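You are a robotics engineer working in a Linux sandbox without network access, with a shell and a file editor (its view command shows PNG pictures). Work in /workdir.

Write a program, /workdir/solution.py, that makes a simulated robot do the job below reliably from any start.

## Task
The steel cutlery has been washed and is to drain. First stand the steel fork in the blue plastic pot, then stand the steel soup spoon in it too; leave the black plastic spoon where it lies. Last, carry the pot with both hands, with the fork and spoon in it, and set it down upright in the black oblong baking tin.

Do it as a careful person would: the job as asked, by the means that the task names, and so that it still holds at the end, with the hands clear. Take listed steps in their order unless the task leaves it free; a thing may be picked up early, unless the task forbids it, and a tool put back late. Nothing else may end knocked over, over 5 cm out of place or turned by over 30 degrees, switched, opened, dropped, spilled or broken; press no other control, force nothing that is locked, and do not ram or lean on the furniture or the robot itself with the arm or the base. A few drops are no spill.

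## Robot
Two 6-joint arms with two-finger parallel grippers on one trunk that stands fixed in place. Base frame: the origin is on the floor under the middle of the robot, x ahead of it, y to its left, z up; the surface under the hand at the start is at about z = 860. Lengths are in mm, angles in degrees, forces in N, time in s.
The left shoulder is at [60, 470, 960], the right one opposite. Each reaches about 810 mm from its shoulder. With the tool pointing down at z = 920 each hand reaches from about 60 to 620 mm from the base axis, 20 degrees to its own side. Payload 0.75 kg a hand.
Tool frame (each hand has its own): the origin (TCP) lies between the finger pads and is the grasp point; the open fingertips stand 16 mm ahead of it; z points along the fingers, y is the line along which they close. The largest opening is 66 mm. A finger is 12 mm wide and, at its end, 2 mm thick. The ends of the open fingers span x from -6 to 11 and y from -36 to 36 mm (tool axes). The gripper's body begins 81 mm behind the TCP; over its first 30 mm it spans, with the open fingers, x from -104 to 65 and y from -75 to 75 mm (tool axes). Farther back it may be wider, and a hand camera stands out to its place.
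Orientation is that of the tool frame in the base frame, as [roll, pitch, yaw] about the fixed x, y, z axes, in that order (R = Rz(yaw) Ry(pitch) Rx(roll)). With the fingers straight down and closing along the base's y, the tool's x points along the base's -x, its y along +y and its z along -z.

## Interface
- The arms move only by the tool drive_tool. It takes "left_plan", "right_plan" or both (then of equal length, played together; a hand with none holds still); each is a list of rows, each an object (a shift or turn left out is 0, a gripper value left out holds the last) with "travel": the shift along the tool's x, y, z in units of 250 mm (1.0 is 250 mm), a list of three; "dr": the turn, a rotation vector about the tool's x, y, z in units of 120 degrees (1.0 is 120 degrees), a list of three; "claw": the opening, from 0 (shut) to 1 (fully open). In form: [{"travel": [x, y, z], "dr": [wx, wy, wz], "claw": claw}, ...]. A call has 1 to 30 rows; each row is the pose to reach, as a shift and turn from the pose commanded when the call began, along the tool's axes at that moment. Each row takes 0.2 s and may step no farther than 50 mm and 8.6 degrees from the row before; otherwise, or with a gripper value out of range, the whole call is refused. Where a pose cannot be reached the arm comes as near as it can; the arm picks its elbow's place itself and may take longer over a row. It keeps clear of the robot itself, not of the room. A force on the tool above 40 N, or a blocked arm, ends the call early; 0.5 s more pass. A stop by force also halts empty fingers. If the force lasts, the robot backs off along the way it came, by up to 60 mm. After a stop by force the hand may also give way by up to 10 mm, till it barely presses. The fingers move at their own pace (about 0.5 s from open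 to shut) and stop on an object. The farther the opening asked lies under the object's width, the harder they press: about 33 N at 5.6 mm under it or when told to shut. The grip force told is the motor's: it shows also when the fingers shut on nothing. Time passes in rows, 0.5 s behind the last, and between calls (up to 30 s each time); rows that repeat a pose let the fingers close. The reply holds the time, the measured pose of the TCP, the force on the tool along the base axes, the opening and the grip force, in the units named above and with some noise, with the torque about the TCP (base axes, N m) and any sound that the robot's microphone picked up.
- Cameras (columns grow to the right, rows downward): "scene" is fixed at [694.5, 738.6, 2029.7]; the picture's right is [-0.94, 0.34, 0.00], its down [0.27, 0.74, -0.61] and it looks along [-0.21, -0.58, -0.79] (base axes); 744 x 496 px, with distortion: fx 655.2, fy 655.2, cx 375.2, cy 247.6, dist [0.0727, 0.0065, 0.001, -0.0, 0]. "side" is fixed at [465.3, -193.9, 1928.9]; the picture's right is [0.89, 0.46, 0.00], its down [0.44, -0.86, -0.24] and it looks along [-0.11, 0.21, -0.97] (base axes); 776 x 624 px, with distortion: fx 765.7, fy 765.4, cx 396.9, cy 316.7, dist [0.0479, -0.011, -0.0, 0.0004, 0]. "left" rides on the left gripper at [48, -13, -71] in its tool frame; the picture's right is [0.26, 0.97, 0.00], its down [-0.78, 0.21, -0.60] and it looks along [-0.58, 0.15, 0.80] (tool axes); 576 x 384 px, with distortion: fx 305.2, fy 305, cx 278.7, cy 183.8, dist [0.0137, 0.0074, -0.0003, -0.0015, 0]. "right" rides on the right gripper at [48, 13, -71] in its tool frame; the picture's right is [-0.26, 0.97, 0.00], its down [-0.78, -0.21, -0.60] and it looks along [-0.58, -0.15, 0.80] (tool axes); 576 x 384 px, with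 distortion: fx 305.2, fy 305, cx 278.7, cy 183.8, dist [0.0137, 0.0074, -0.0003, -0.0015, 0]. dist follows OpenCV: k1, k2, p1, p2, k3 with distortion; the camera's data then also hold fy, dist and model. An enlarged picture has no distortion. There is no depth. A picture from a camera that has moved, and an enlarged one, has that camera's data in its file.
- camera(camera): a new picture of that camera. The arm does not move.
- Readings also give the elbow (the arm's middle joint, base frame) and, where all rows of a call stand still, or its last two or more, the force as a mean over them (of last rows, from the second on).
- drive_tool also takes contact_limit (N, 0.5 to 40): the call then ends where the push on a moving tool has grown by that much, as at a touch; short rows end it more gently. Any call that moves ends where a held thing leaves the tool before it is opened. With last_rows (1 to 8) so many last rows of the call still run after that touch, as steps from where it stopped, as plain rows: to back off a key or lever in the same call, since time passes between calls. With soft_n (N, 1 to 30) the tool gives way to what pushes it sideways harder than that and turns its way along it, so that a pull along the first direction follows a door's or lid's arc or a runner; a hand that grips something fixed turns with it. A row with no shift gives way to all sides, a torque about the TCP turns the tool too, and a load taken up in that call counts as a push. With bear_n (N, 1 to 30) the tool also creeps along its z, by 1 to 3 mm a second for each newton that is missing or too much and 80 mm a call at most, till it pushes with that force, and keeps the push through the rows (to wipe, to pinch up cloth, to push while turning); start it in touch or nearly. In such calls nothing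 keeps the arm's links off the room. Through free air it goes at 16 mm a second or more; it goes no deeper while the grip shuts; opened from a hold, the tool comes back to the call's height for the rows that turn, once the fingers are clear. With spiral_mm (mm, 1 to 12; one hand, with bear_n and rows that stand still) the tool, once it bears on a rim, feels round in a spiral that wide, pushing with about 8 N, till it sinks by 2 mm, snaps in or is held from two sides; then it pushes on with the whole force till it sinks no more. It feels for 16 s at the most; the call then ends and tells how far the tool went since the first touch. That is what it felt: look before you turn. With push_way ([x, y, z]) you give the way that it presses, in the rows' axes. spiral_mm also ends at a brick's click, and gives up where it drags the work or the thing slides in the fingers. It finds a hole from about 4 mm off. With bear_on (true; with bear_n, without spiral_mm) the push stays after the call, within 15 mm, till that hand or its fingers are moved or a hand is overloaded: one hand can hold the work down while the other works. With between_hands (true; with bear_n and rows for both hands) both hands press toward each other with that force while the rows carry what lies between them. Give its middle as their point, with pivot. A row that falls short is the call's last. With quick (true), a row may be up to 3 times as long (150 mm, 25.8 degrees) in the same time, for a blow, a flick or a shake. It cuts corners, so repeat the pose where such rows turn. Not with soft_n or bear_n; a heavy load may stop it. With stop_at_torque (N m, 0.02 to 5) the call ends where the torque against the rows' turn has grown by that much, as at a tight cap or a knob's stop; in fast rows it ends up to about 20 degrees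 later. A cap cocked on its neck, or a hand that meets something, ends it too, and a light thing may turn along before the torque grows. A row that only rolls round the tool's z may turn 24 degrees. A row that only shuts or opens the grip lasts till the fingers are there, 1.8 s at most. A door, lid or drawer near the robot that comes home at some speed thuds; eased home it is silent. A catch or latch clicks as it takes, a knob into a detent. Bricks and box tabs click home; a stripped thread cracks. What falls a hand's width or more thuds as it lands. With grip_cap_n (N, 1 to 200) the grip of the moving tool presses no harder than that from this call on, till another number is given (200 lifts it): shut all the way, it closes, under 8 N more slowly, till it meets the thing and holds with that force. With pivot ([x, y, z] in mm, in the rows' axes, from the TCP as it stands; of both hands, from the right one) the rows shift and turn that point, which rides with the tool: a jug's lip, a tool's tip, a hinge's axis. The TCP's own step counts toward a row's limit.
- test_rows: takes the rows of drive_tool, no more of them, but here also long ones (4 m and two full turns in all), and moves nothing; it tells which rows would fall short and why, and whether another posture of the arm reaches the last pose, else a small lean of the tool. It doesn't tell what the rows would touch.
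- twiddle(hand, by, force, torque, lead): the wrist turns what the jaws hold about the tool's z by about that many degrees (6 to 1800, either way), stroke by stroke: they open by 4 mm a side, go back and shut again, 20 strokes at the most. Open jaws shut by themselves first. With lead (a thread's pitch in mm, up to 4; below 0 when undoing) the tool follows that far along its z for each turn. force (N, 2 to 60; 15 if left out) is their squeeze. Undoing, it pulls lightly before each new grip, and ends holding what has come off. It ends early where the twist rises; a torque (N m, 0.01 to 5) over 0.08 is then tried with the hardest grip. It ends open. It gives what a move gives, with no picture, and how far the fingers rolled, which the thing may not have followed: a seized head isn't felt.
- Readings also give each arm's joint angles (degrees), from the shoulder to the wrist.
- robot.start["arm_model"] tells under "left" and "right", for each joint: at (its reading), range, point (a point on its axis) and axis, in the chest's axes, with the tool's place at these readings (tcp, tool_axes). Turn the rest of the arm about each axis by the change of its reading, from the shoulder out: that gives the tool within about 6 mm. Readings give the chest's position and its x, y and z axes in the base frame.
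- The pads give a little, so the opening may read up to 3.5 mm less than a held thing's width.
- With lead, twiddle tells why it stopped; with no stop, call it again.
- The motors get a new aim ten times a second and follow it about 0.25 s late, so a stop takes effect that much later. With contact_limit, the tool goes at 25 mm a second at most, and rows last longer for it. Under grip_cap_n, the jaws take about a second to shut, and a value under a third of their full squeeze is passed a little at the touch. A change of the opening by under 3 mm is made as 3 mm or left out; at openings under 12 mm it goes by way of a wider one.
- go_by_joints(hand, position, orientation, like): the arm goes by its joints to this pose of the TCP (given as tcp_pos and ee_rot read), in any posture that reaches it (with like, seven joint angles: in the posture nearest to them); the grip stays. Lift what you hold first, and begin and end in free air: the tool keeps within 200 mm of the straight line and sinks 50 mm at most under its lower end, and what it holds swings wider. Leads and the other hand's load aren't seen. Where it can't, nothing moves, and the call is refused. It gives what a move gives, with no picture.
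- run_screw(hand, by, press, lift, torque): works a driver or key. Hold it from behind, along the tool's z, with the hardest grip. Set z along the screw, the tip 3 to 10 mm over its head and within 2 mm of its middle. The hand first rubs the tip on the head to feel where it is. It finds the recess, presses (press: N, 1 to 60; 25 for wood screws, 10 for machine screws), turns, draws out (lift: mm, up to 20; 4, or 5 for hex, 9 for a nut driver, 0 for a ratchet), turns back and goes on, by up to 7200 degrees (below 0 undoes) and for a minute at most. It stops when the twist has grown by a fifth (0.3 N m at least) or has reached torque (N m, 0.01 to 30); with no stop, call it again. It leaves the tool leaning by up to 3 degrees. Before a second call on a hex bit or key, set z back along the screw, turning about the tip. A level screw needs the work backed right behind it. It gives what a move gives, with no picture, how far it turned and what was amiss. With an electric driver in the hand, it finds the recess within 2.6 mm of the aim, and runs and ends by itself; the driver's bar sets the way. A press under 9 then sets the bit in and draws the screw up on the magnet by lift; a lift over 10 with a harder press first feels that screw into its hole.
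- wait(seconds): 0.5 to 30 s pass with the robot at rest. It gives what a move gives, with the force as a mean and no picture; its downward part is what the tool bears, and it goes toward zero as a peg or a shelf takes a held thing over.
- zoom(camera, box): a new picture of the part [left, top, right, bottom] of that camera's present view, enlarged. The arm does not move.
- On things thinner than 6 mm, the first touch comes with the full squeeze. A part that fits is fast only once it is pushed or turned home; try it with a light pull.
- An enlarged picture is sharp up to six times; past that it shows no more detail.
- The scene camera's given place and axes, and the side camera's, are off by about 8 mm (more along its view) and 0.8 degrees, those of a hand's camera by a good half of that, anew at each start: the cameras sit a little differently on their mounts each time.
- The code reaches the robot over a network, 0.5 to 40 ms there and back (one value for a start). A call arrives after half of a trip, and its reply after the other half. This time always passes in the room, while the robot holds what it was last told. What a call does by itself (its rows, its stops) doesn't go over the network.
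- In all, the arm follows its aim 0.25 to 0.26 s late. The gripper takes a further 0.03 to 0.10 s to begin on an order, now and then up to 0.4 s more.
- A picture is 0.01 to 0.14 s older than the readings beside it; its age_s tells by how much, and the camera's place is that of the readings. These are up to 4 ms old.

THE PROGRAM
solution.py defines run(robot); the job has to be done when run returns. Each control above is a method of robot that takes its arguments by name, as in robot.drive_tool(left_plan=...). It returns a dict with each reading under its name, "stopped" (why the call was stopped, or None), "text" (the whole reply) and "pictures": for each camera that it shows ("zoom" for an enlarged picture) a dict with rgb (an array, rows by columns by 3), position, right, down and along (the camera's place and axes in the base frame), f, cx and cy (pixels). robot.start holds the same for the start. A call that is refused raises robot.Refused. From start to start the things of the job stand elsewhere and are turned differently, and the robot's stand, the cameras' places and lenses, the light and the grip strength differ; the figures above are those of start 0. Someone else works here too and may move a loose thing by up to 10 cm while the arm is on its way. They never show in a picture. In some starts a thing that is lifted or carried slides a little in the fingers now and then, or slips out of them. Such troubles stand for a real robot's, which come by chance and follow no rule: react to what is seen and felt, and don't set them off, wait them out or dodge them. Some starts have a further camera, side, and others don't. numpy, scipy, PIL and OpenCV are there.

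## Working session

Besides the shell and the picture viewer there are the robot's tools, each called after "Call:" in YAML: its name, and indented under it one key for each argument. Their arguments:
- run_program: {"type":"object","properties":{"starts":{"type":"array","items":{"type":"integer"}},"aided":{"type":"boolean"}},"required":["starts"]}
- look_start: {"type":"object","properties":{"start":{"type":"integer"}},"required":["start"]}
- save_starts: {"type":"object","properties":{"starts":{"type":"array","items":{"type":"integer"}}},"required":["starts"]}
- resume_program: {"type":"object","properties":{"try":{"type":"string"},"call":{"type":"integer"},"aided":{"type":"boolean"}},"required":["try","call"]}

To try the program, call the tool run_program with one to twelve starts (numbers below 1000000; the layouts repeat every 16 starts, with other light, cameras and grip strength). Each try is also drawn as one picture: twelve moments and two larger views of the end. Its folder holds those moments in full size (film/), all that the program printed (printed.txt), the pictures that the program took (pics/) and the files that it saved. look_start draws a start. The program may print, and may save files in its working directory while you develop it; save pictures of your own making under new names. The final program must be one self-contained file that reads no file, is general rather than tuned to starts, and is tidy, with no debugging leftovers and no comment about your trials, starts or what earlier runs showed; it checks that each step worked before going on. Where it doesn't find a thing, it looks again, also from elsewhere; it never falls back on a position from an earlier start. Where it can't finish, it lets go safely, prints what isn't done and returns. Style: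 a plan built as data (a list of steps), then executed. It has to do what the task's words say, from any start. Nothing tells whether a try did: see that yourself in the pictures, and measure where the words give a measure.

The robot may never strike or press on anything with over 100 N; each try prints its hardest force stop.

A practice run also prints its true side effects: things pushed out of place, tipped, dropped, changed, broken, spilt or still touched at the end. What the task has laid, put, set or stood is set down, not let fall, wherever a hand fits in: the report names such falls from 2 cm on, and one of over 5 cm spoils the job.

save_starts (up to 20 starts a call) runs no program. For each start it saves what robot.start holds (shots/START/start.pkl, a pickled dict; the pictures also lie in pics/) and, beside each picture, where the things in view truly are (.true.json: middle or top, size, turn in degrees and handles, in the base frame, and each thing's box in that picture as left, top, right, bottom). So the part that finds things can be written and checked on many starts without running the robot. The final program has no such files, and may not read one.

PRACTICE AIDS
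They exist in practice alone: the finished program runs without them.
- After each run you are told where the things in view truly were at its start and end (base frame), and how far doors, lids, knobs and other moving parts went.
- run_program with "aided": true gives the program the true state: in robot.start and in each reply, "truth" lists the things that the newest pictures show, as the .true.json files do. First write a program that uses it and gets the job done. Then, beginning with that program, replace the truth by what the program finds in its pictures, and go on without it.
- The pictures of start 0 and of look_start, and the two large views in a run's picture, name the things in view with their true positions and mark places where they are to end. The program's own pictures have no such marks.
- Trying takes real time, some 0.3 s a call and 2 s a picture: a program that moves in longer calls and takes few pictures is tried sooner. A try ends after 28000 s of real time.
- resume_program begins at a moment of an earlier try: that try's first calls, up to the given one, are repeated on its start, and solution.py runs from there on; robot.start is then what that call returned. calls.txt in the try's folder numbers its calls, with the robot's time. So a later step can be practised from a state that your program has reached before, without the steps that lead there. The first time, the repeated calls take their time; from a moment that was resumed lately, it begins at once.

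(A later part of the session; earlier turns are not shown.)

```bash
cd /workdir && sed -n 1,470p src/d_job.py
```

```text
# ---------------------------------------------------------------- looking round

PARK = (120.0, 330.0, 1075.0)                  # the left hand's place; the right one's mirrors it
WAIT = (310.0, 340.0, 1130.0)                  # with a piece of cutlery in it
LOOKOUTS = ((190.0, 200.0, 0.0), (190.0, 30.0, 0.0), (340.0, 120.0, 0.0), (200.0, 300.0, 35.0))   # x, y, heading
LOOKOUT_Z = 1150.0
CLEAR_Z = 1060.0


class Job:
    """What the robot knows of the state of its work."""

    def __init__(self, robot):
        self.rig = Rig(robot)
        self.room = Room()
        self.held = None           # the piece of cutlery in a hand
        self.carry = None          # the pot between both hands
        self.hindered = None       # a place on the counter that the pot keeps the hands or the cameras from
        self.squeeze = SQUEEZE
        self.pot_let_go = False    # over the tin
        self.pot_in_tin = False    # as seen afterwards
        self.vain_grasps = []      # those tried since a piece was last picked up

    def free_arms(self):
        return [arm for arm in self.rig.arms.values() if not self.carry and not self.load_of(arm)]

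    def load_of(self, arm):
        return [self.held.points()] if self.held and self.held.arm is arm else []

    def rivals_of(self, kind):
        """The other pieces that may still lie on the counter."""
        return [other for other in OUTLINES if other != kind and other not in self.room.standing]


def mirrored_pose(arm, x, y, z, heading, pitch=0.0):
    return Pose(np.array([x, -arm.side * y, z]), pointing(-arm.side * heading, pitch))


def park(job, arm):
    """Take a hand out of the fixed cameras' way; with a load, it stays over the counter."""
    goal = mirrored_pose(arm, *(WAIT if job.load_of(arm) else PARK), -67.0)
    if norm(arm.forward(arm.aim).at - goal.at) > 15.0:
        job.rig.rise(arm, goal.at[2] - 15.0)
        job.rig.travel(arm, goal, job.room, job.load_of(arm))
        job.rig.anchor(arm)


def viewpoints(job):
    """Views of the counter, one after another: the fixed cameras', then the free hands' from high up."""
    rig = job.rig
    rig.wide = {camera: rig.look(camera) for camera in rig.fixed_cameras}
    yield from rig.wide.items()
    for arm in job.free_arms():
        for x, y, heading in LOOKOUTS:
            rig.travel(arm, mirrored_pose(arm, x, y, LOOKOUT_Z, heading, 10.0), job.room, claw=1.0)
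            yield arm.hand, rig.look(arm.hand)
        park(job, arm)


def sight(job, camera, view, kinds):
    """Where one view shows the pot, the tin and these pieces of cutlery."""
    pot = find_pot(view, 0.75 if camera in HANDS else 0.55)
    hidden = [pot.place(POT_BODY)] if pot else []
    seen = {"pot": pot, "tin": find_tin(view.without(hidden, 2))}
    for kind in kinds:
        for guess in piece_places(view.without(hidden, 2), kind, WORK_AREA):
            surround = guess.place(box_points((-35, 225), (-40, 40), (0, 0), pitch=300))
            close = (camera in job.rig.wide and job.rig.look_closely(camera, surround)) or view
            piece = recognise(close.without(hidden, 4), kind, guess, job.rivals_of(kind))
            if piece:
                seen[kind] = grounded(view, piece, PIECE_TOP)
                break
    return {name: pose for name, pose in seen.items() if pose}


def survey(job, needed, sought=(), glanced=()):
    """Look from one viewpoint after another till the things needed and sought are found; those glanced for
    are only looked for meanwhile.  What is seen of the pot and the tin goes into job.room."""
    for arm in job.rig.arms.values():
        park(job, arm)
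    found = {}
    for camera, view in viewpoints(job):
        kinds = [kind for kind in (*needed, *sought, *glanced) if kind in OUTLINES and kind not in found]
        seen = sight(job, camera, view, kinds)
        shift = found["pot"].at - seen["pot"].at if "pot" in found and "pot" in seen else np.zeros(3)
        found = {name: pose.shifted(shift) for name, pose in seen.items()} | found
        job.room.pot, job.room.tin = found.get("pot", job.room.pot), found.get("tin", job.room.tin)
        if all(name in found for name in (*needed, *sought)):
            break
    for arm in job.rig.arms.values():
        park(job, arm)
    missing = [name for name in needed if name not in found]
    if missing:
        raise Setback("cannot find the " + " or the ".join(missing))
    return found


def check_pot_has_stayed(job):
    """Raise a Setback if a fixed camera shows blue near the pot where the survey had none."""
    for camera, before in job.rig.wide.items():
        near = before.silhouette(job.room.pot.place(POT_BODY * [3.6, 3.6, 1.0])) > 0
        known = cv2.dilate(is_blue(before.rgb).astype(np.uint8), np.ones((9, 9), np.uint8)) > 0
        fresh = is_blue(job.rig.look(camera).rgb) & near & ~known
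        if fresh.sum() > 0.08 * before.silhouette(job.room.pot.place(POT_BODY)).sum():
            raise Setback("the pot has been moved")


def penalty(value, wanted, scale):
    """A cost that grows quickly as a value falls short of what is wanted."""
    return (np.maximum(wanted - value, 0.0) / scale) ** 2


def cramp(arm, poses):
    """A cost for coming near the joints' limits; infinite beyond them."""
    leeway = arm.leeway(poses)
    return penalty(leeway, 12.0, 7.0) if leeway > 3.0 else np.inf


def overreach(stretch):
    """A cost for a long reach, where the joints' friction reads as a large force."""
    return np.where(stretch < 590.0, penalty(520.0, stretch, 26.0), np.inf)


def strain(arm, poses):
    return cramp(arm, poses) + overreach(max(arm.stretch(pose) for pose in poses))


def cheapest(options):
    """Of pairs of a cost and a choice, the one that costs least; the choice is None if none can be done."""
    cost, choice = min(options, key=lambda option: option[0], default=(np.inf, None))
    return cost, choice if np.isfinite(cost) else None


def swept(poses, points):
    """Where points on the tool pass on the straight ways from pose to pose."""
    return np.vstack([begin.toward(end, share).place(points) for begin, end in zip(poses, poses[1:])
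                      for share in (0.25, 0.5, 0.75, 1.0)])


# ---------------------------------------------------------------- picking up the cutlery

PICK_GAP = 36.0
TOUCH_GAP = 27.0
HANDLE_GAPS = (2.0, 19.0)                      # what the opening reads with a handle between the fingers
PINCHES = (28, 35, 42, 49, 56, 80, 100, 118)   # from the end of the handle; the pot's depth allows up to 60
DETOUR = 16.0                                  # the cost of laying a piece down elsewhere first
FINGER_END = np.array([3.1, 0.0, FINGERTIP])


@dataclass
class Grasp:
    """A pinch across a lying handle, with the piece's head in the hand camera's view."""
    arm: Arm
    along: float         # from the end of the handle
    pitch: float
    skew: float = 0.0    # for where the wrist cannot turn all the way; the pads then turn the piece
    slant: float = 1.0   # 1 to come from behind the handle, which shows its end better; 0 to come straight down

    def in_hand(self, piece):
        return replace(self, skew=0.0).tool(piece).inverse().then(piece)

    def tool(self, piece, height=0.0, back=0.0):
        axes = pointing(piece.heading + self.skew, self.pitch)
        corner = 5.3 * abs(np.sin(np.radians(self.pitch)))
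        end = piece.place([self.along, 0, 0]) - level(piece.heading) * back + UP * (height + corner - PIECE_TOP)
        return Pose(end - axes @ FINGER_END, axes)

    def lookout(self, piece, height, pitch, slant):
        """A pose from which the whole piece is seen, swung toward the shoulder where the arm is too short."""
        back = slant * (30.0 + height * (0.3 + np.tan(np.radians(pitch))))
        tool = replace(self, pitch=pitch).tool(piece, height, back)
        point = piece.place([self.along, 0, 0])
        hinge = level(heading_of(self.arm.shoulder - point) + 90.0)
        poses = [Pose(point, turn(*hinge * angle)).then(tool.shifted(-point)) for angle in range(0, 31, 5)]
        return next((pose for pose in poses if self.arm.stretch(pose) < 530.0), poses[-1])

    def approach(self, piece):
        """The poses of the three looks on the way down, and that of the pinch."""
        return [self.lookout(piece, 150.0, 0.0, 1.0), self.lookout(piece, 45.0, min(self.pitch, 10.0), self.slant),
                self.tool(piece, 18.0), self.tool(piece)]

    def arc(self, piece):
        """Poses that come down round a piece's tip to just over the pinch, drawing the tip along a little."""
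        radius, angles = PIECE_LENGTH - self.along, np.radians(range(75, -1, -15))
        arc = [self.tool(piece, 20.0 + radius * np.sin(angle), 1.2 * radius * (np.cos(angle) - 1)) for angle in angles]
        return [arc[0].shifted(70.0 * UP), *arc]


@dataclass
class Held:
    kind: str
    arm: Arm
    in_hand: Pose
    swung: bool = False  # so far that its place in the fingers is not known

    @property
    def pinch(self):
        return self.in_hand.inverse().place(FINGER_END) * [1, 0, 0]

    def moved(self, swing, slide=0.0):
        """Its place in the hand, square between the pads, if its head sinks by this angle and it slides on so far."""
        x, _, z = self.in_hand.axes[:, 0]
        axes = about("y", np.degrees(np.arctan2(-z, x)) + swing)
        return Pose(self.in_hand.place(self.pinch) * [1, 0, 1] + axes @ ([slide, 0, 0] - self.pinch), axes)

    def points(self):
        points = box_points((0, PIECE_LENGTH), (-15, 15), (0, 0), pitch=20)
        return np.vstack([self.moved(swing).place(points) for swing in ((0, 35, 70, 105) if self.swung else (0,))])


def choose_grasp(arms, piece, room, vain, clutter=np.zeros((0, 2))):
    """The grasp that keeps best clear of other things and is unlike vain ones.  Unless there is none such,
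    it lets the hand go on into the pot.  None if there is no room for any."""
    options, hand, margin = [], hand_points(PICK_GAP), min(6.0 + 4.0 * len(vain), 22.0)
    for arm, along, pitch, skew, slant in product(arms, PINCHES, range(-30, 41, 10), (0, -11, 11), (1, 0)):
        grasp = Grasp(arm, along, pitch, skew, slant)
        beside = outside(np.abs(clutter[:, 0] - along) - 7.0, np.abs(clutter[:, 1]) - PICK_GAP / 2 - 5.0)
        cost = abs(along - 42) / 20 + abs(pitch - 10) / 15 + penalty(pitch, 0, 8) + abs(skew) / 4 + (1 - slant) / 2
        cost += sum((other.arm is arm) * 15 / (15 + abs(other.pitch - pitch)) for other in vain)
        options.append((cost + penalty(beside.min(initial=99.0), 7.0, 7.0) + DETOUR * (along > 60), grasp))
    least, best = np.inf, None
    for cost, grasp in sorted(options, key=lambda option: option[0]):
        if cost >= least:
            break
        poses = grasp.approach(piece)
        cost += strain(grasp.arm, poses)
        if cost < least:
            clearance = room.clearance(swept(poses, hand)).min()
            cost += penalty(clearance, 24.0, 7.5) if clearance > margin else np.inf
        if cost < least and grasp.along <= 60:
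            holds = (replace(grasp, pitch=grasp.pitch + error).in_hand(piece) for error in (-6.0, 6.0))
            cost += np.mean([min(choose_stance(grasp.arm, hold, room)[0], DETOUR) for hold in holds])
        least, best = cheapest([(least, best), (cost, grasp)])
    return best


def lying(piece, along):
    """A fitted piece laid level about the place where it is to be gripped."""
    return Pose(piece.place([along, 0, 0]), turn(0, 0, piece.heading)).then(Pose(np.array([-along, 0.0, 0.0])))


def upright_about(pot, height):
    """A fitted pot stood upright about the point of its axis at this height."""
    return Pose(pot.place([0, 0, height]) - UP * height)


def is_about_at(piece, expected):
    return norm(middle_of(piece) - middle_of(expected)) < 60.0 and abs(wrapped(piece.heading - expected.heading)) < 15.0


def hindrance(job, place, complaint):
    """The Setback of not getting at a place; if the pot stands near it, the pot is to be set aside."""
    if norm((place - job.room.pot.at)[:2]) < 200.0:
        job.hindered = place
    return Setback(complaint)


def look_from_above(job, kind, grasp, expected):
    """A piece, the room and the clutter round its handle, as a hand's own camera shows them from high above."""
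    job.rig.travel(grasp.arm, grasp.approach(expected)[0], job.room, claw=1.0)
    view = job.rig.look(grasp.arm.hand)
    pot = pot_near(view, job.room.pot)
    view = view.without([pot.place(POT_BODY)] if pot else [], 3)
    places = piece_places(view, kind, area_round(middle_of(expected), 170.0))
    pieces = (recognise(view, kind, guess, job.rivals_of(kind)) for guess in places)
    piece = next((piece for piece in pieces if piece and is_about_at(piece, expected)), None)
    if not piece:
        raise Setback(f"the {kind} is not where it was seen")
    piece = lying(piece, grasp.along)
    room = job.room.moved(piece.then(expected.inverse()))
    if pot:
        room.pot = Pose(np.append(upright_about(pot, POT_HEIGHT).at[:2], room.pot.at[2]))
    return piece, room, clutter_beside(view, piece)


def home_in(job, kind):
    """Bring a hand just over a piece's handle, looking again at each height."""
    rig, vain = job.rig, list(job.vain_grasps)
    piece = survey(job, ("pot",), sought=[kind]).get(kind)
    if not piece:
        raise hindrance(job, job.room.pot.at, f"cannot find the {kind}")
    handle = piece.place([45.0, 0.0, 0.0])
    grasp = choose_grasp(rig.arms.values(), piece, job.room, vain)
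    if grasp:
        job.vain_grasps.append(grasp)
        piece, room, clutter = look_from_above(job, kind, grasp, piece)
        grasp = choose_grasp([grasp.arm], piece, room, vain, clutter)
    if not grasp:
        raise hindrance(job, handle, "no hand can get at the handle")
    arm = grasp.arm
    for stage, spread in ((1, (15, 15, 8, 2, 3, 5)), (2, (2, 8, 2, 2, 3, 3))):
        check_pot_has_stayed(job)
        rig.settle({arm: grasp.approach(piece)[stage]}, claw=PICK_GAP / FULL_GAP)
        view = rig.look(arm.hand)
        fits = [fit_piece(view, kind, piece.then(Pose(np.array([x, y, 0.0]))), spread)
                for x, y in product((0.0, -spread[0], spread[0]), (0.0, -10.0, 10.0))]
        piece = best_of(fits, seen=0.4, support=0.68)
        if not piece:
            raise Setback(f"the {kind} is no longer under the hand")
        piece = lying(piece, grasp.along)
    return grasp, piece


def pick_up(job, kind):
    rig = job.rig
    grasp, piece = home_in(job, kind)
    arm = grasp.arm
    missing = arm.forward(arm.aim).at - arm.pose.at
    rig.move({arm: grasp.tool(piece, 8.0).shifted(missing)}, step=5.0, claw=TOUCH_GAP / FULL_GAP)
    if not rig.lower_to_touch([arm], 30.0):
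        raise Setback("the fingers did not find the counter")
    rig.hover(arm, 0.6)
    job.held = Held(kind, arm, grasp.in_hand(piece))
    rig.grip([arm], 0.0)
    check_grip(job)
    job.vain_grasps.clear()
    rig.move({arm: arm.forward(arm.aim).shifted(70.0 * UP)}, step=12.0)
    check_grip(job)


def check_grip(job):
    """Raise a Setback if the fingers have shut on nothing.  A piece lost over the pot may stand in it."""
    held, arm = job.held, job.held.arm
    if arm.gap > HANDLE_GAPS[1]:
        job.rig.grip([arm], 0.0)
    if arm.gap < HANDLE_GAPS[0]:
        job.held = None
        head = arm.pose.then(held.in_hand).place([PIECE_LENGTH, 0, 0])
        if norm((head - job.room.pot.at)[:2]) < 2.0 * POT_RADIUS and arm.pose.at[2] > COUNTER_Z + POT_HEIGHT:
            job.rig.rise(arm, LOOKOUT_Z, step=12.0)
            note_standing(job, held.kind, heading_of(arm.pose.axes[:, 2]), doubtful=True)
        raise Setback(f"the {held.kind} is not in the hand")


def choose_rest(job):
    """The way down to the barest place on the counter that the hand with the piece reaches with ease."""
    held = job.held
    places = [on_counter(x, y, heading, PIECE_TOP).shifted(-level(heading) * PIECE_LENGTH / 2)
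              for x, y, heading in product(range(280, 491, 30), range(-300, 301, 30), range(-120, 121, 20))]
    lines = [place.place(box_points((0, PIECE_LENGTH + 15.0), (0, 0), (0, 0), pitch=8)) for place in places]
    costs = penalty(Overhead(job.rig.wide["scene"], WORK_AREA, 0.0, 2.0).room_at(lines).min(1), 60.0, 11.0)
    grasp, body = Grasp(held.arm, held.pinch[0], 40.0), np.vstack([hand_points(PICK_GAP), held.points()])
    least, best = np.inf, None
    for cost, place in sorted(zip(costs, places), key=lambda option: option[0]):
        if cost >= least:
            break
        poses = grasp.arc(place)
        cost += strain(held.arm, poses)
        if cost < least:
            cost += penalty(job.room.clearance(np.vstack([pose.place(body) for pose in poses])).min(), 50.0, 12.0)
        least, best = cheapest([(least, best), (cost, poses)])
    if not best:
        raise Setback(f"there is no place for the {held.kind}")
    return best


def lay_down(job):
    """Lay the piece that is held on the counter.  Coming down in an arc folds it back if it has swung."""
    rig, held, arm = job.rig, job.held, job.held.arm
    survey(job, ("pot",))
    check_grip(job)
    above, *arc = choose_rest(job)
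    rig.travel(arm, above, job.room, [held.points()])
    for pose in arc:
        rig.move({arm: pose}, step=12.0, hold=0)
    rig.lower_to_touch([arm], 45.0)
    rig.grip([arm], PICK_GAP / FULL_GAP)
    job.held = None


# ---------------------------------------------------------------- standing the cutlery in the pot

FRONT_X = 280.0                                # a piece is held beyond this, so as to be over the counter
SEATS = ((16.0, 0.0), (20.0, -24.0))           # for the first and second piece: the best lean, and its tip's place


@dataclass
class Stance:
    """How a piece is put into the pot: head first, leaning toward a heading, away from the hand."""
    heading: float
    lean: float
    seat: float          # of its tip on the pot's floor, toward the heading

    def poses(self, in_hand, pot):
        """Tool poses with the piece's tip over the pot's mouth, within it, and on its floor."""
        axes = turn(0, 0, self.heading + 180.0) @ turn(0, 90.0 - self.lean, 0)
        places = ((-2.0, POT_HEIGHT + 22.0), (0.25 * self.seat - 2.0, POT_HEIGHT - 25.0), (self.seat, POT_FLOOR))
        tips = [pot.at + level(self.heading) * ahead + UP * height for ahead, height in places]
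        return [Pose(tip - axes[:, 0] * PIECE_LENGTH, axes).then(in_hand.inverse()) for tip in tips]


def choose_stance(arm, in_hand, room):
    """The best stance and its cost.  The handles are to lean one way, clear of the hands."""
    wished, (lean, seat) = next(iter(room.standing.values()), 0.0), SEATS[len(room.standing)]
    options, points = [], hand_points(PICK_GAP)
    for heading, more in product(range(-90, 91, 15), (0, -6, 5)):
        stance = Stance(heading, lean + more, seat)
        poses = stance.poses(in_hand, room.pot)
        cost = abs(wrapped(heading - wished)) / 25 + abs(more) / 3 + strain(arm, poses)
        if np.isfinite(cost):
            hand = poses[-1].place(points)
            clearance = min(replace(room, standing={}).clearance(hand).min(), hand[:, 2].min() - COUNTER_Z)
            options.append((cost + penalty(clearance, 16.0, 5.0) if clearance > 4.0 else np.inf, stance))
    return cheapest(options)


def find_load(view, held):
    """The held piece's place in the hand; None if it has swung too far from the last known one to be sure of."""
    known = held.arm.pose.then(held.in_hand)
    fits = [fit_outline(view, held.arm.pose.then(held.moved(swing, slide)), piece_border(held.kind), any_edge,
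                        (6, 0.5, 1, 2, 4, 0.8), (4, 2.5, 1.5), held.pinch)
            for swing, slide in product(range(-7, 43, 7), (0, -10, 10))]
    fit = max((fit for fit in fits if fit.good(0.18, 0.58)), default=None,
              key=lambda fit: fit.support + 0.15 * fit.contrast - norm(middle_of(fit.pose) - middle_of(known)) / 220)
    if fit and known.inverse().then(fit.pose).tilt < 19.0:
        return held.arm.pose.inverse().then(fit.pose)
    return None


def look_at_load(job):
    """A view from the hand that holds a piece, from which the piece's place in the fingers is renewed."""
    held, arm = job.held, job.held.arm
    check_grip(job)
    view = job.rig.look(arm.hand)
    in_hand = find_load(view, held)
    if not in_hand:
        held.swung = True
        raise Setback(f"the {held.kind} has swung in the fingers")
    held.in_hand = in_hand
    return view.without([arm.pose.then(held.in_hand).place(part) for part in PIECE_PARTS[held.kind]], 4)


def pot_lookout(job, view, mouth, heading):
    """A pose near the one over the pot's mouth from which the camera sees the pot past the fingers."""
    arm = job.held.arm
    body = np.vstack([job.held.points(), hand_points(arm.gap)])
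    marks = job.room.pot.place(np.vstack([ring(POT_RADIUS + 28.0, POT_HEIGHT, 48), POT_BODY[::4]]))
    options = []
    for dip, back, aside, up in product(range(0, 76, 15), range(0, 151, 50), range(-120, 121, 30), (25, 60)):
        shift = level(heading + 90.0) * aside - level(heading) * back + UP * up
        pose = Pose(mouth.at + shift, mouth.axes @ turn(0, -dip, 0))
        seen = sample(view.clear, view.project(arm.pose.then(pose.inverse()).place(marks))[None]).mean()
        if seen > 0.25:
            cost = norm(shift) / 800 + dip / 400 + strain(arm, [pose, pose.toward(mouth, 0.5), mouth]) / 20
            cost += penalty(middle_of(pose.then(job.held.in_hand))[0], FRONT_X, 90.0)
            options.append((cost - min(seen, 0.7), pose))
    for cost, pose in sorted(options, key=lambda option: option[0]):
        clearances = (job.room.clearance(points).min() for points in
                      (pose.place(body), swept([pose, pose.toward(mouth, 0.7)], body)))
        if np.isfinite(cost) and all(gap > least for gap, least in zip(clearances, (25.0, 12.0))):
            return pose
    return mouth.shifted(40.0 * UP - 30.0 * level(heading))


def check_pot_is_at(job, view, pot):
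    """Raise a Setback, with the hand drawn up and the pot found anew, unless the view shows the pot there."""
    if pot is None or pot_mismatch(view, pot) > 0.3:
        job.rig.rise(job.held.arm, LOOKOUT_Z + 20.0, step=12.0)
        survey(job, ("pot",))
        raise Setback("the pot is not under the hand")


def note_standing(job, kind, heading, doubtful=False):
    """Count a piece that has left the hand at the pot as standing in it, unless it is seen lying.
    Where there is doubt, or no new handle shows over the rim, it is sought from every viewpoint."""
    job.room.standing[kind], before = heading, job.rig.wide
    found = survey(job, ("pot",), glanced=[kind])
    shows = any(new_over_rim(before[camera], view, job.room.pot) > 220.0 for camera, view in job.rig.wide.items())
```

```bash
cd /workdir && sed -n 471,912p src/d_job.py
```

```text
    if kind in found or ((doubtful or not shows) and kind in survey(job, ("pot",), sought=[kind])):
        del job.room.standing[kind]
        raise Setback(f"the {kind} lies beside the pot")


def stand_in_pot(job, kind):
    rig, held, arm = job.rig, job.held, job.held.arm
    rig.grip([arm], 0.0)
    check_grip(job)
    head_z = arm.pose.then(held.in_hand).place([PIECE_LENGTH, 0, 0])[2]
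    rig.rise(arm, max(CLEAR_Z, arm.pose.at[2] + COUNTER_Z + POT_HEIGHT + 30.0 - head_z))
    view = None if held.swung else look_at_load(job)
    stance = choose_stance(arm, held.in_hand, job.room)[1]
    if held.swung or not stance:
        lay_down(job)
        raise Setback(f"this grip on the {kind} will not do")
    mouth, heading = stance.poses(held.in_hand, job.room.pot)[0], stance.heading
    rig.travel(arm, pot_lookout(job, view, mouth, heading), job.room, [held.points()])
    view = look_at_load(job)
    pot = pot_near(view, job.room.pot)
    check_pot_is_at(job, view, pot)
    pot = upright_about(pot, POT_HEIGHT)
    for stage, step in ((0, 20.0), (1, 10.0)):
        for _ in range(3):
            rig.settle({arm: stance.poses(held.in_hand, pot)[stage]}, step=step, within=4.0)
            view = look_at_load(job)
            pot = upright_about(pot_by_rim(view, pot) or pot, POT_HEIGHT)
            check_pot_is_at(job, view, pot)
            tip = arm.pose.then(held.in_hand).place([PIECE_LENGTH, 0, 0])
            if norm((tip - pot.at)[:2]) < 20.0:
                break
    missing = arm.forward(arm.aim).at - arm.pose.at
    rig.move({arm: stance.poses(held.in_hand, pot)[2].shifted(missing + 12.0 * UP)}, step=10.0)
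    check_grip(job)
    rig.lower_to_touch([arm], 42.0)
    check_pot_is_at(job, look_at_load(job), pot)
    rig.grip([arm], PICK_GAP / FULL_GAP)
    job.held, job.room.standing[kind] = None, heading
    rig.move({arm: arm.forward(arm.aim).shifted(45.0 * UP - 40.0 * level(heading))}, step=12.0, claw=1.0)
    rig.move({arm: arm.forward(arm.aim).shifted(70.0 * UP)})
    note_standing(job, kind, heading)


# ---------------------------------------------------------------- carrying the pot

GRIP_HEIGHT = 82.0         # where the wall still tapers, and the hand's camera clears the tin's rim
GRIP_PITCH = 77.0          # nearly level, because steeper fingertips creep up the wall
GRIP_REACH = 33.5          # how far from the pot's axis a hand's open fingertips meet its wall
SQUEEZE = 9.5              # ample for the pot's weight; much more would make it see-saw between the soft arms
HARDEST_SQUEEZE = 13.5
LIFT = TIN_HEIGHT + 20.0
SLIDE_LIMIT = 12.0
STAND_OFF = 70.0
SPOT_RANGE = np.array([82.0, 54.0])            # how far from the tin's middle the pot may be set down


def cradle(pot, heading, back=0.0):
    """The tool pose in which both open fingertips touch the pot's wall, or stand so far back from it."""
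    axes = pointing(heading, GRIP_PITCH)
    return pot.then(Pose(UP * GRIP_HEIGHT - level(heading) * (GRIP_REACH + back) - axes @ FINGER_END, axes))


@dataclass
class Carry:
    """The pot pressed between the fingertips of the two hands."""
    headings: dict       # from where each hand presses, in the pot's axes
    aims: dict           # the tool poses aimed at, in the pot's axes
    stood: dict          # the standing pot as each hand's camera showed it
    tins: dict           # the tin as each fixed camera showed it
    origin: Pose         # where the pot was taken, by the fixed cameras
    pot: Pose            # where it is meant to be, by the fixed cameras
    offset: np.ndarray   # from a place by the fixed cameras to the same place by the arms' readings
    force: float
    slid: float = 0.0    # how far the pot has slid down between the fingers
    above: float = 0.0   # how far it was last seen above where it is meant to be
    lifted: bool = False

    @property
    def across(self):
        """The way from the left hand to the right one."""
        left, right = self.headings.values()
        return self.pot.axes @ level(heading_of(level(left) - level(right)))

    @property
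    def height(self):
        return self.pot.at[2] - COUNTER_Z

    def goals(self):
        return {arm: self.pot.shifted(self.offset).then(aim) for arm, aim in self.aims.items()}

    def misses(self):
        return np.array([arm.pose.at - goal.at for arm, goal in self.goals().items()])

    def trim(self, arm, shift):
        self.aims[arm] = self.aims[arm].shifted(np.clip(shift, -7.0, 7.0) @ self.pot.axes)

    def squeeze(self):
        for arm in self.headings:
            arm.push = -arm.side * self.force * self.across

    def note_slide(self, depth):
        """The pot hangs so much lower between the hands than it did: press harder."""
        self.slid += depth
        self.pot = self.pot.shifted(-depth * UP)
        self.aims = {arm: aim.shifted(depth * UP) for arm, aim in self.aims.items()}
        self.force = min(self.force + 2.0, HARDEST_SQUEEZE)

    def relax(self, share):
        """Let the aims follow the hands where the pot holds them apart, so that only the squeeze bears on it."""
        left, right = self.misses()
        for arm in self.headings:
            self.trim(arm, share / 2 * arm.side * (right - left) * [1, 1, 0])


def spots_in(tin):
    """Places in the tin with their costs: the nearer to its middle, the better."""
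    grid = np.array(list(product(np.linspace(-1, 1, 9), np.linspace(-1, 1, 7))))
    return tin.place(np.pad(grid * SPOT_RANGE, ((0, 0), (0, 1)))) * [1, 1, 0] + UP * COUNTER_Z, norm(grid) ** 2


def spots_aside(job):
    """Places on the counter with their costs: the barer and the farther from the hindered place, the better."""
    places = box_points((290, 430), (-180, 180), (COUNTER_Z, COUNTER_Z), pitch=20)
    rooms = [Overhead(view, WORK_AREA, 0.0, 2.0).room_at([places])[0] for view in job.rig.wide.values()]
    room, distance = np.max(rooms, 0), norm((places - job.hindered)[:, :2])
    costs = penalty(room, 110.0, 18.0) + penalty(distance, 210.0, 35.0) + (places[:, 1] / 150.0) ** 2
    return places, np.where(room > POT_RADIUS + 12.0, costs, np.inf)


def choose_spot(headings, pot, spots):
    """The cost and pose of the best of these spots that both arms reach with ease.
    The pot may be turned on the way, which lets the farther arm reach straighter."""
    places, own_costs = spots
    begin, options = on_counter(*pot.at[:2], pot.heading), []
    for twist in (-30.0, -15.0, 0.0, 15.0, 30.0):
        costs = own_costs + abs(twist) / 40
        for arm, heading in headings.items():
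            tool = cradle(Pose(LIFT * UP), heading + twist)
            costs += overreach(arm.stretch(Pose(tool.at + places, tool.axes)))
        spot = Pose(places[costs.argmin()], turn(0, 0, twist))
        way = [begin.toward(spot, share).shifted(LIFT * UP) for share in np.linspace(0, 1, 6)] + [spot]
        cramps = (cramp(arm, [cradle(pose, heading) for pose in way] + [cradle(spot, heading, 40.0)])
                  for arm, heading in headings.items())
        options.append((costs.min() + sum(cramps), spot))
    return cheapest(options)


def choose_headings(rig, pot, spots):
    """From where each hand is to come at the pot: as nearly opposite as the arms' reach allows."""
    options = []
    for left, right in product(range(-110, -39, 10), range(40, 111, 10)):
        headings = dict(zip(rig.arms.values(), (left, right)))
        cost = ((180 - right + left) / 36) ** 2 if 130 <= right - left <= 180 else np.inf
        for arm, heading in headings.items():
            back = cradle(pot, heading, STAND_OFF)
            cost += strain(arm, [back.shifted(110.0 * UP), back.shifted(55.0 * UP), back, cradle(pot, heading)])
        if np.isfinite(cost):
            options.append((cost + choose_spot(headings, pot, spots)[0], headings))
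    headings = cheapest(options)[1]
    if not headings:
        raise Setback("the two hands cannot reach both the pot and its goal")
    return headings


def pot_in_cradle(rig, arm, back=0.0, slid=0.0):
    """The pot as a hand's camera shows it at the fingertips, or so far before them; or None.
    A ridge round its wall can pass for its rim, but such a fit leaves out much of the blue."""
    view, expected = rig.look(arm.hand), arm.pose.then(cradle(Pose(np.zeros(3)), 0.0, back).inverse())
    fits = [fit_outline(view, expected.shifted(UP * (z - slid)), body_border(POT_BODY), pot_edge, (5, 5, 8, 8, 8, 0.01),
                        (12, 8, 5, 3, 2, 1.5), (0, 0, GRIP_HEIGHT)) for z in (3.0, -7.0, -17.0)]
    blues = blueness(view, [fit.pose for fit in fits])
    return best_of(compress(fits, blues >= blues.max() - 0.15 * abs(blues.max())), seen=0.25, support=0.55)


def take_pot(job, _):
    rig = job.rig
    survey(job, ("pot", "tin"))
    headings = choose_headings(rig, job.room.pot, spots_in(job.room.tin) if job.hindered is None else spots_aside(job))
    pots = dict.fromkeys(headings, job.room.pot)
    for arm, heading in headings.items():
        rig.travel(arm, cradle(pots[arm], heading, STAND_OFF).shifted(110.0 * UP), job.room, claw=1.0)
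    for back in (STAND_OFF, 30.0):
        check_pot_has_stayed(job)
        rig.settle({arm: cradle(pots[arm], heading, back) for arm, heading in headings.items()})
        for arm in headings:
            pot = pot_near(rig.look(arm.hand), pots[arm])
            if not pot:
                raise Setback(f"the pot is not before the {arm.hand} hand")
            pots[arm] = upright_about(pot, GRIP_HEIGHT)
    rig.settle({arm: cradle(pots[arm], heading, 10.0) for arm, heading in headings.items()}, step=8.0)
    stood = {arm: pot_in_cradle(rig, arm, 10.0) for arm in headings}
    if not all(stood.values()):
        back_away(rig, headings)
        raise Setback("the pot is not between the hands")
    tins = {camera: find_tin(view.without([job.room.pot.place(POT_BODY)], 4)) for camera, view in rig.wide.items()}
    origin, middle = on_counter(*job.room.pot.at[:2]), np.mean([pot.at for pot in pots.values()], 0)
    aims = {arm: arm.forward(arm.aim).shifted(level(heading) * 8.0 - middle) for arm, heading in headings.items()}
    job.carry = carry = Carry(headings, aims, stood, tins, origin, origin, middle - origin.at, job.squeeze)
    rig.move(carry.goals(), step=3.0)
    for _ in range(3):
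        carry.relax(0.8)
        press_in_place(job)


def press_in_place(job):
    carry = job.carry
    carry.squeeze()
    for arm, goal in carry.goals().items():
        arm.aim = arm.line(goal, 10.0)[-1]             # not as a move, so that the friction stays taken up
    job.rig.move(carry.goals(), hold=2)


def back_away(rig, arms):
    for arm in arms:
        arm.aim, arm.push = arm.joints, np.zeros(3)
    for back, up in ((16.0, 0.0), (30.0, 20.0)):
        rig.move({arm: arm.forward(arm.aim).shifted(up * UP - back * level(heading_of(arm.pose.axes[:, 2])))
                  for arm in arms}, step=8.0, hold=0)


def let_go_of_pot(job):
    carry, job.carry = job.carry, None
    job.pot_let_go, job.hindered, job.squeeze = is_within(carry.pot, job.room.tin, 0.0), None, carry.force
    job.room.pot = on_counter(*carry.pot.at[:2])
    job.room.standing = {kind: heading + carry.pot.heading for kind, heading in job.room.standing.items()}
    back_away(job.rig, carry.headings)


def steady_pot(job):
    """Look at the pot from both hands, and trim their aims so that it hangs upright where it is meant to."""
    carry = job.carry
    pots = {arm: pot for arm in carry.headings if (pot := pot_in_cradle(job.rig, arm, slid=carry.slid))}
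    if not pots:
        left, right = carry.misses()
        if (left - right) @ carry.across < 7.0:
            return
        let_go_of_pot(job)
        raise Setback("the pot is no longer between the hands")
    carry.relax(0.6)
    tips = [pot.inverse().then(arm.pose).place(FINGER_END) for arm, pot in pots.items()]
    leans = [pot.axes[:, 2] - carry.pot.axes @ carry.stood[arm].axes[:, 2] for arm, pot in pots.items()]
    moves = [pot.place(UP * GRIP_HEIGHT) - carry.stood[arm].place(UP * GRIP_HEIGHT) for arm, pot in pots.items()]
    slide = np.mean(tips, 0)[2] - GRIP_HEIGHT - carry.slid
    if slide > 6.0:
        carry.note_slide(slide)
        press_in_place(job)
    miss = carry.origin.at + np.mean(moves, 0) - carry.pot.at
    lean, carry.above = np.mean(leans, 0) @ carry.across, miss[2]
    for arm in carry.headings:
        carry.trim(arm, 0.45 * arm.side * GRIP_REACH * lean * UP - 0.5 * miss)


def shift_pot(job, pose, step):
    """One short move with the pot, and a look.  A stop ends the squeeze, so that is taken up again at once."""
    carry = job.carry
    carry.pot = pose
    carry.squeeze()
    try:
        job.rig.move(carry.goals(), step=step, hold=0)
    except Setback:
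        carry.pot = pose.shifted(carry.misses().mean(0))
        carry.relax(1.0)
        press_in_place(job)
        raise
    finally:
        steady_pot(job)


def move_pot(job, goal, stride, heedful=False):
    """Carry the pot straight to a pose.  If heedful, stop should it slide; if it has slid far and is still
    over the counter, set it down there to take it anew."""
    carry, begin = job.carry, job.carry.pot
    count = int(max(norm(goal.at - begin.at) / stride, abs(goal.heading - begin.heading) / 6.0)) + 1
    for share in np.linspace(0, 1, count + 1)[1:]:
        slid = carry.slid
        shift_pot(job, begin.toward(goal, share), stride / 4)
        if heedful and carry.slid > slid:
            beside_tin = Room(tin=job.room.tin).clearance(raised(carry.pot, 0.0).place(POT_BODY)).min() > 12.0
            if beside_tin and carry.slid > SLIDE_LIMIT:
                set_pot_down(job)
            raise Setback("it has slid between the fingers")


def raised(pot, height):
    return on_counter(*pot.at[:2], pot.heading, height)


def check_tin_has_stayed(job):
    """Raise a Setback, with its new place noted, if a fixed camera shows the tin elsewhere past the arms."""
    carry = job.carry
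    for camera, before in carry.tins.items():
        view = job.rig.look(camera).without([carry.pot.place(POT_BODY)], 6)
        tin = before and (best_of([fit_tin(view, before, (8, 4, 3))], seen=0.25, support=0.82) or find_tin(view))
        if tin:
            twist = wrapped(2 * (tin.heading - before.heading)) / 2
            if norm(tin.at - before.at) < 12.0 and abs(twist) < 6.0:
                return
            job.room.tin = Pose(job.room.tin.at + tin.at - before.at, turn(0, 0, job.room.tin.heading + twist))
            carry.tins = {camera: tin}
            raise Setback("the tin has been moved")


def set_pot_down(job):
    """Lower the pot till it is seen not to follow any more, and let go."""
    carry = job.carry
    if carry.height > 20.0:
        move_pot(job, raised(carry.pot, 20.0), 12.0)
    while carry.height > -12.0:
        shift_pot(job, raised(carry.pot, carry.height - 4.0), 2.0)
        if carry.height < 8.0 and carry.above > 5.0:
            break
    let_go_of_pot(job)


def put_pot_back(job):
    move_pot(job, raised(job.carry.pot, LIFT), 12.0)
    move_pot(job, raised(job.carry.origin, LIFT), 28.0)
    set_pot_down(job)


def take_up_friction(job):
    """Raise each hand's aim till the hand begins to follow, so that neither runs ahead and tips the pot."""
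    carry = job.carry
    late = {arm: arm.pose.at[2] + 1.5 for arm in carry.headings}
    for _ in range(8):
        late = {arm: height for arm, height in late.items() if arm.pose.at[2] < height}
        if not late:
            break
        for arm in late:
            carry.trim(arm, 2.5 * UP)
        carry.squeeze()
        job.rig.move(carry.goals(), hold=0)


def lift_pot(job, _):
    carry = job.carry
    if carry.height < 1.0:
        take_up_friction(job)
    while carry.height < LIFT - 1.0:
        move_pot(job, raised(carry.pot, min(1.3 * carry.height + 7.0, LIFT)), 18.0, heedful=True)
    carry.lifted = True


def set_pot_aside(job, _):
    carry = job.carry
    spot = choose_spot(carry.headings, carry.pot, spots_aside(job))[1]
    lift_pot(job, _)
    move_pot(job, raised(spot or carry.origin, LIFT), 28.0, heedful=True)
    set_pot_down(job)
    job.vain_grasps.clear()


def is_within(pot, tin, margin):
    return bool(np.all(np.abs(tin.inverse().place(pot.at)[:2]) < TIN_HALF - margin))


def carry_pot(job, _):
    """Carry the pot over the tin, unless it has got there before a setback, and lower it."""
    carry = job.carry
    if not is_within(carry.pot, job.room.tin, 58.0):
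        spot = choose_spot(carry.headings, carry.pot, spots_in(job.room.tin))[1]
        if not spot:
            put_pot_back(job)
            raise Setback("the tin is out of reach with this hold on the pot")
        if carry.height < LIFT - 5.0:
            move_pot(job, raised(carry.pot, LIFT), 14.0, heedful=True)
        move_pot(job, raised(spot, LIFT), 28.0, heedful=True)
    for height in (TIN_HEIGHT + 5.0, 20.0):
        check_tin_has_stayed(job)
        if carry.height > height + 1.0:
            move_pot(job, raised(carry.pot, height), 12.0)
    check_tin_has_stayed(job)
    set_pot_down(job)


def look_over(job, _):
    found = survey(job, ("pot", "tin"), glanced=OUTLINES)
    job.room.standing = {kind: heading for kind, heading in job.room.standing.items() if kind not in found}
    job.pot_in_tin = job.pot_let_go = is_within(found["pot"], found["tin"], 30.0)
    if not job.pot_in_tin:
        raise Setback("it stands elsewhere")


# ---------------------------------------------------------------- the plan

def is_taken_up(job, kind):
    return kind in job.room.standing or bool(job.held and job.held.kind == kind)


@dataclass(frozen=True)
class Step:
    says: str
    act: Callable
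    thing: str
    done: Callable
    tries: int = 14


PLAN = [
    Step("take the pot, which is in the way", take_pot, "pot", lambda job, _: job.hindered is None or job.carry, 8),
    Step("set the pot aside", set_pot_aside, "pot", lambda job, _: job.hindered is None, tries=6),
    Step("pick up the fork", pick_up, "fork", is_taken_up),
    Step("stand the fork in the pot", stand_in_pot, "fork", lambda job, kind: kind in job.room.standing),
    Step("pick up the spoon", pick_up, "spoon", is_taken_up),
    Step("stand the spoon in the pot", stand_in_pot, "spoon", lambda job, kind: kind in job.room.standing),
    Step("take the pot in both hands", take_pot, "pot", lambda job, _: job.pot_let_go or job.carry),
    Step("lift the pot", lift_pot, "pot", lambda job, _: job.pot_let_go or (job.carry and job.carry.lifted)),
    Step("set the pot down in the tin", carry_pot, "pot", lambda job, _: job.pot_let_go),
    Step("see the pot stand in the tin", look_over, "pot", lambda job, _: job.pot_in_tin, tries=6),
]


def steps_left(job):
    return [step for step in PLAN if not step.done(job, step.thing)]


def attempt(job, says, act, *arguments):
    try:
        act(job, *arguments)
    except (Setback, job.rig.robot.Refused) as setback:
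        print(f"Could not {says}: {setback}.")
        job.rig.fixed_cameras.reverse()


def run(robot):
    """Always go on with the first step whose result does not hold, so that what was lost is done again."""
    job, tries = Job(robot), Counter()
    while steps_left(job):
        step = steps_left(job)[0]
        tries[step] += 1
        if tries[step] > step.tries:
            break
        attempt(job, step.says, step.act, step.thing)
    undone = "; ".join(step.says for step in steps_left(job))
    if job.held:
        attempt(job, f"lay the {job.held.kind} down", lay_down)
    for says, act in (("put the pot back", put_pot_back), ("set the pot down", set_pot_down)):
        if job.carry:
            attempt(job, says, act)
    for arm in job.free_arms():
        attempt(job, f"take the {arm.hand} hand away", park, arm)
    print(f"Not done: {undone}." if undone else "The pot stands in the tin with the fork and the spoon in it.")
```

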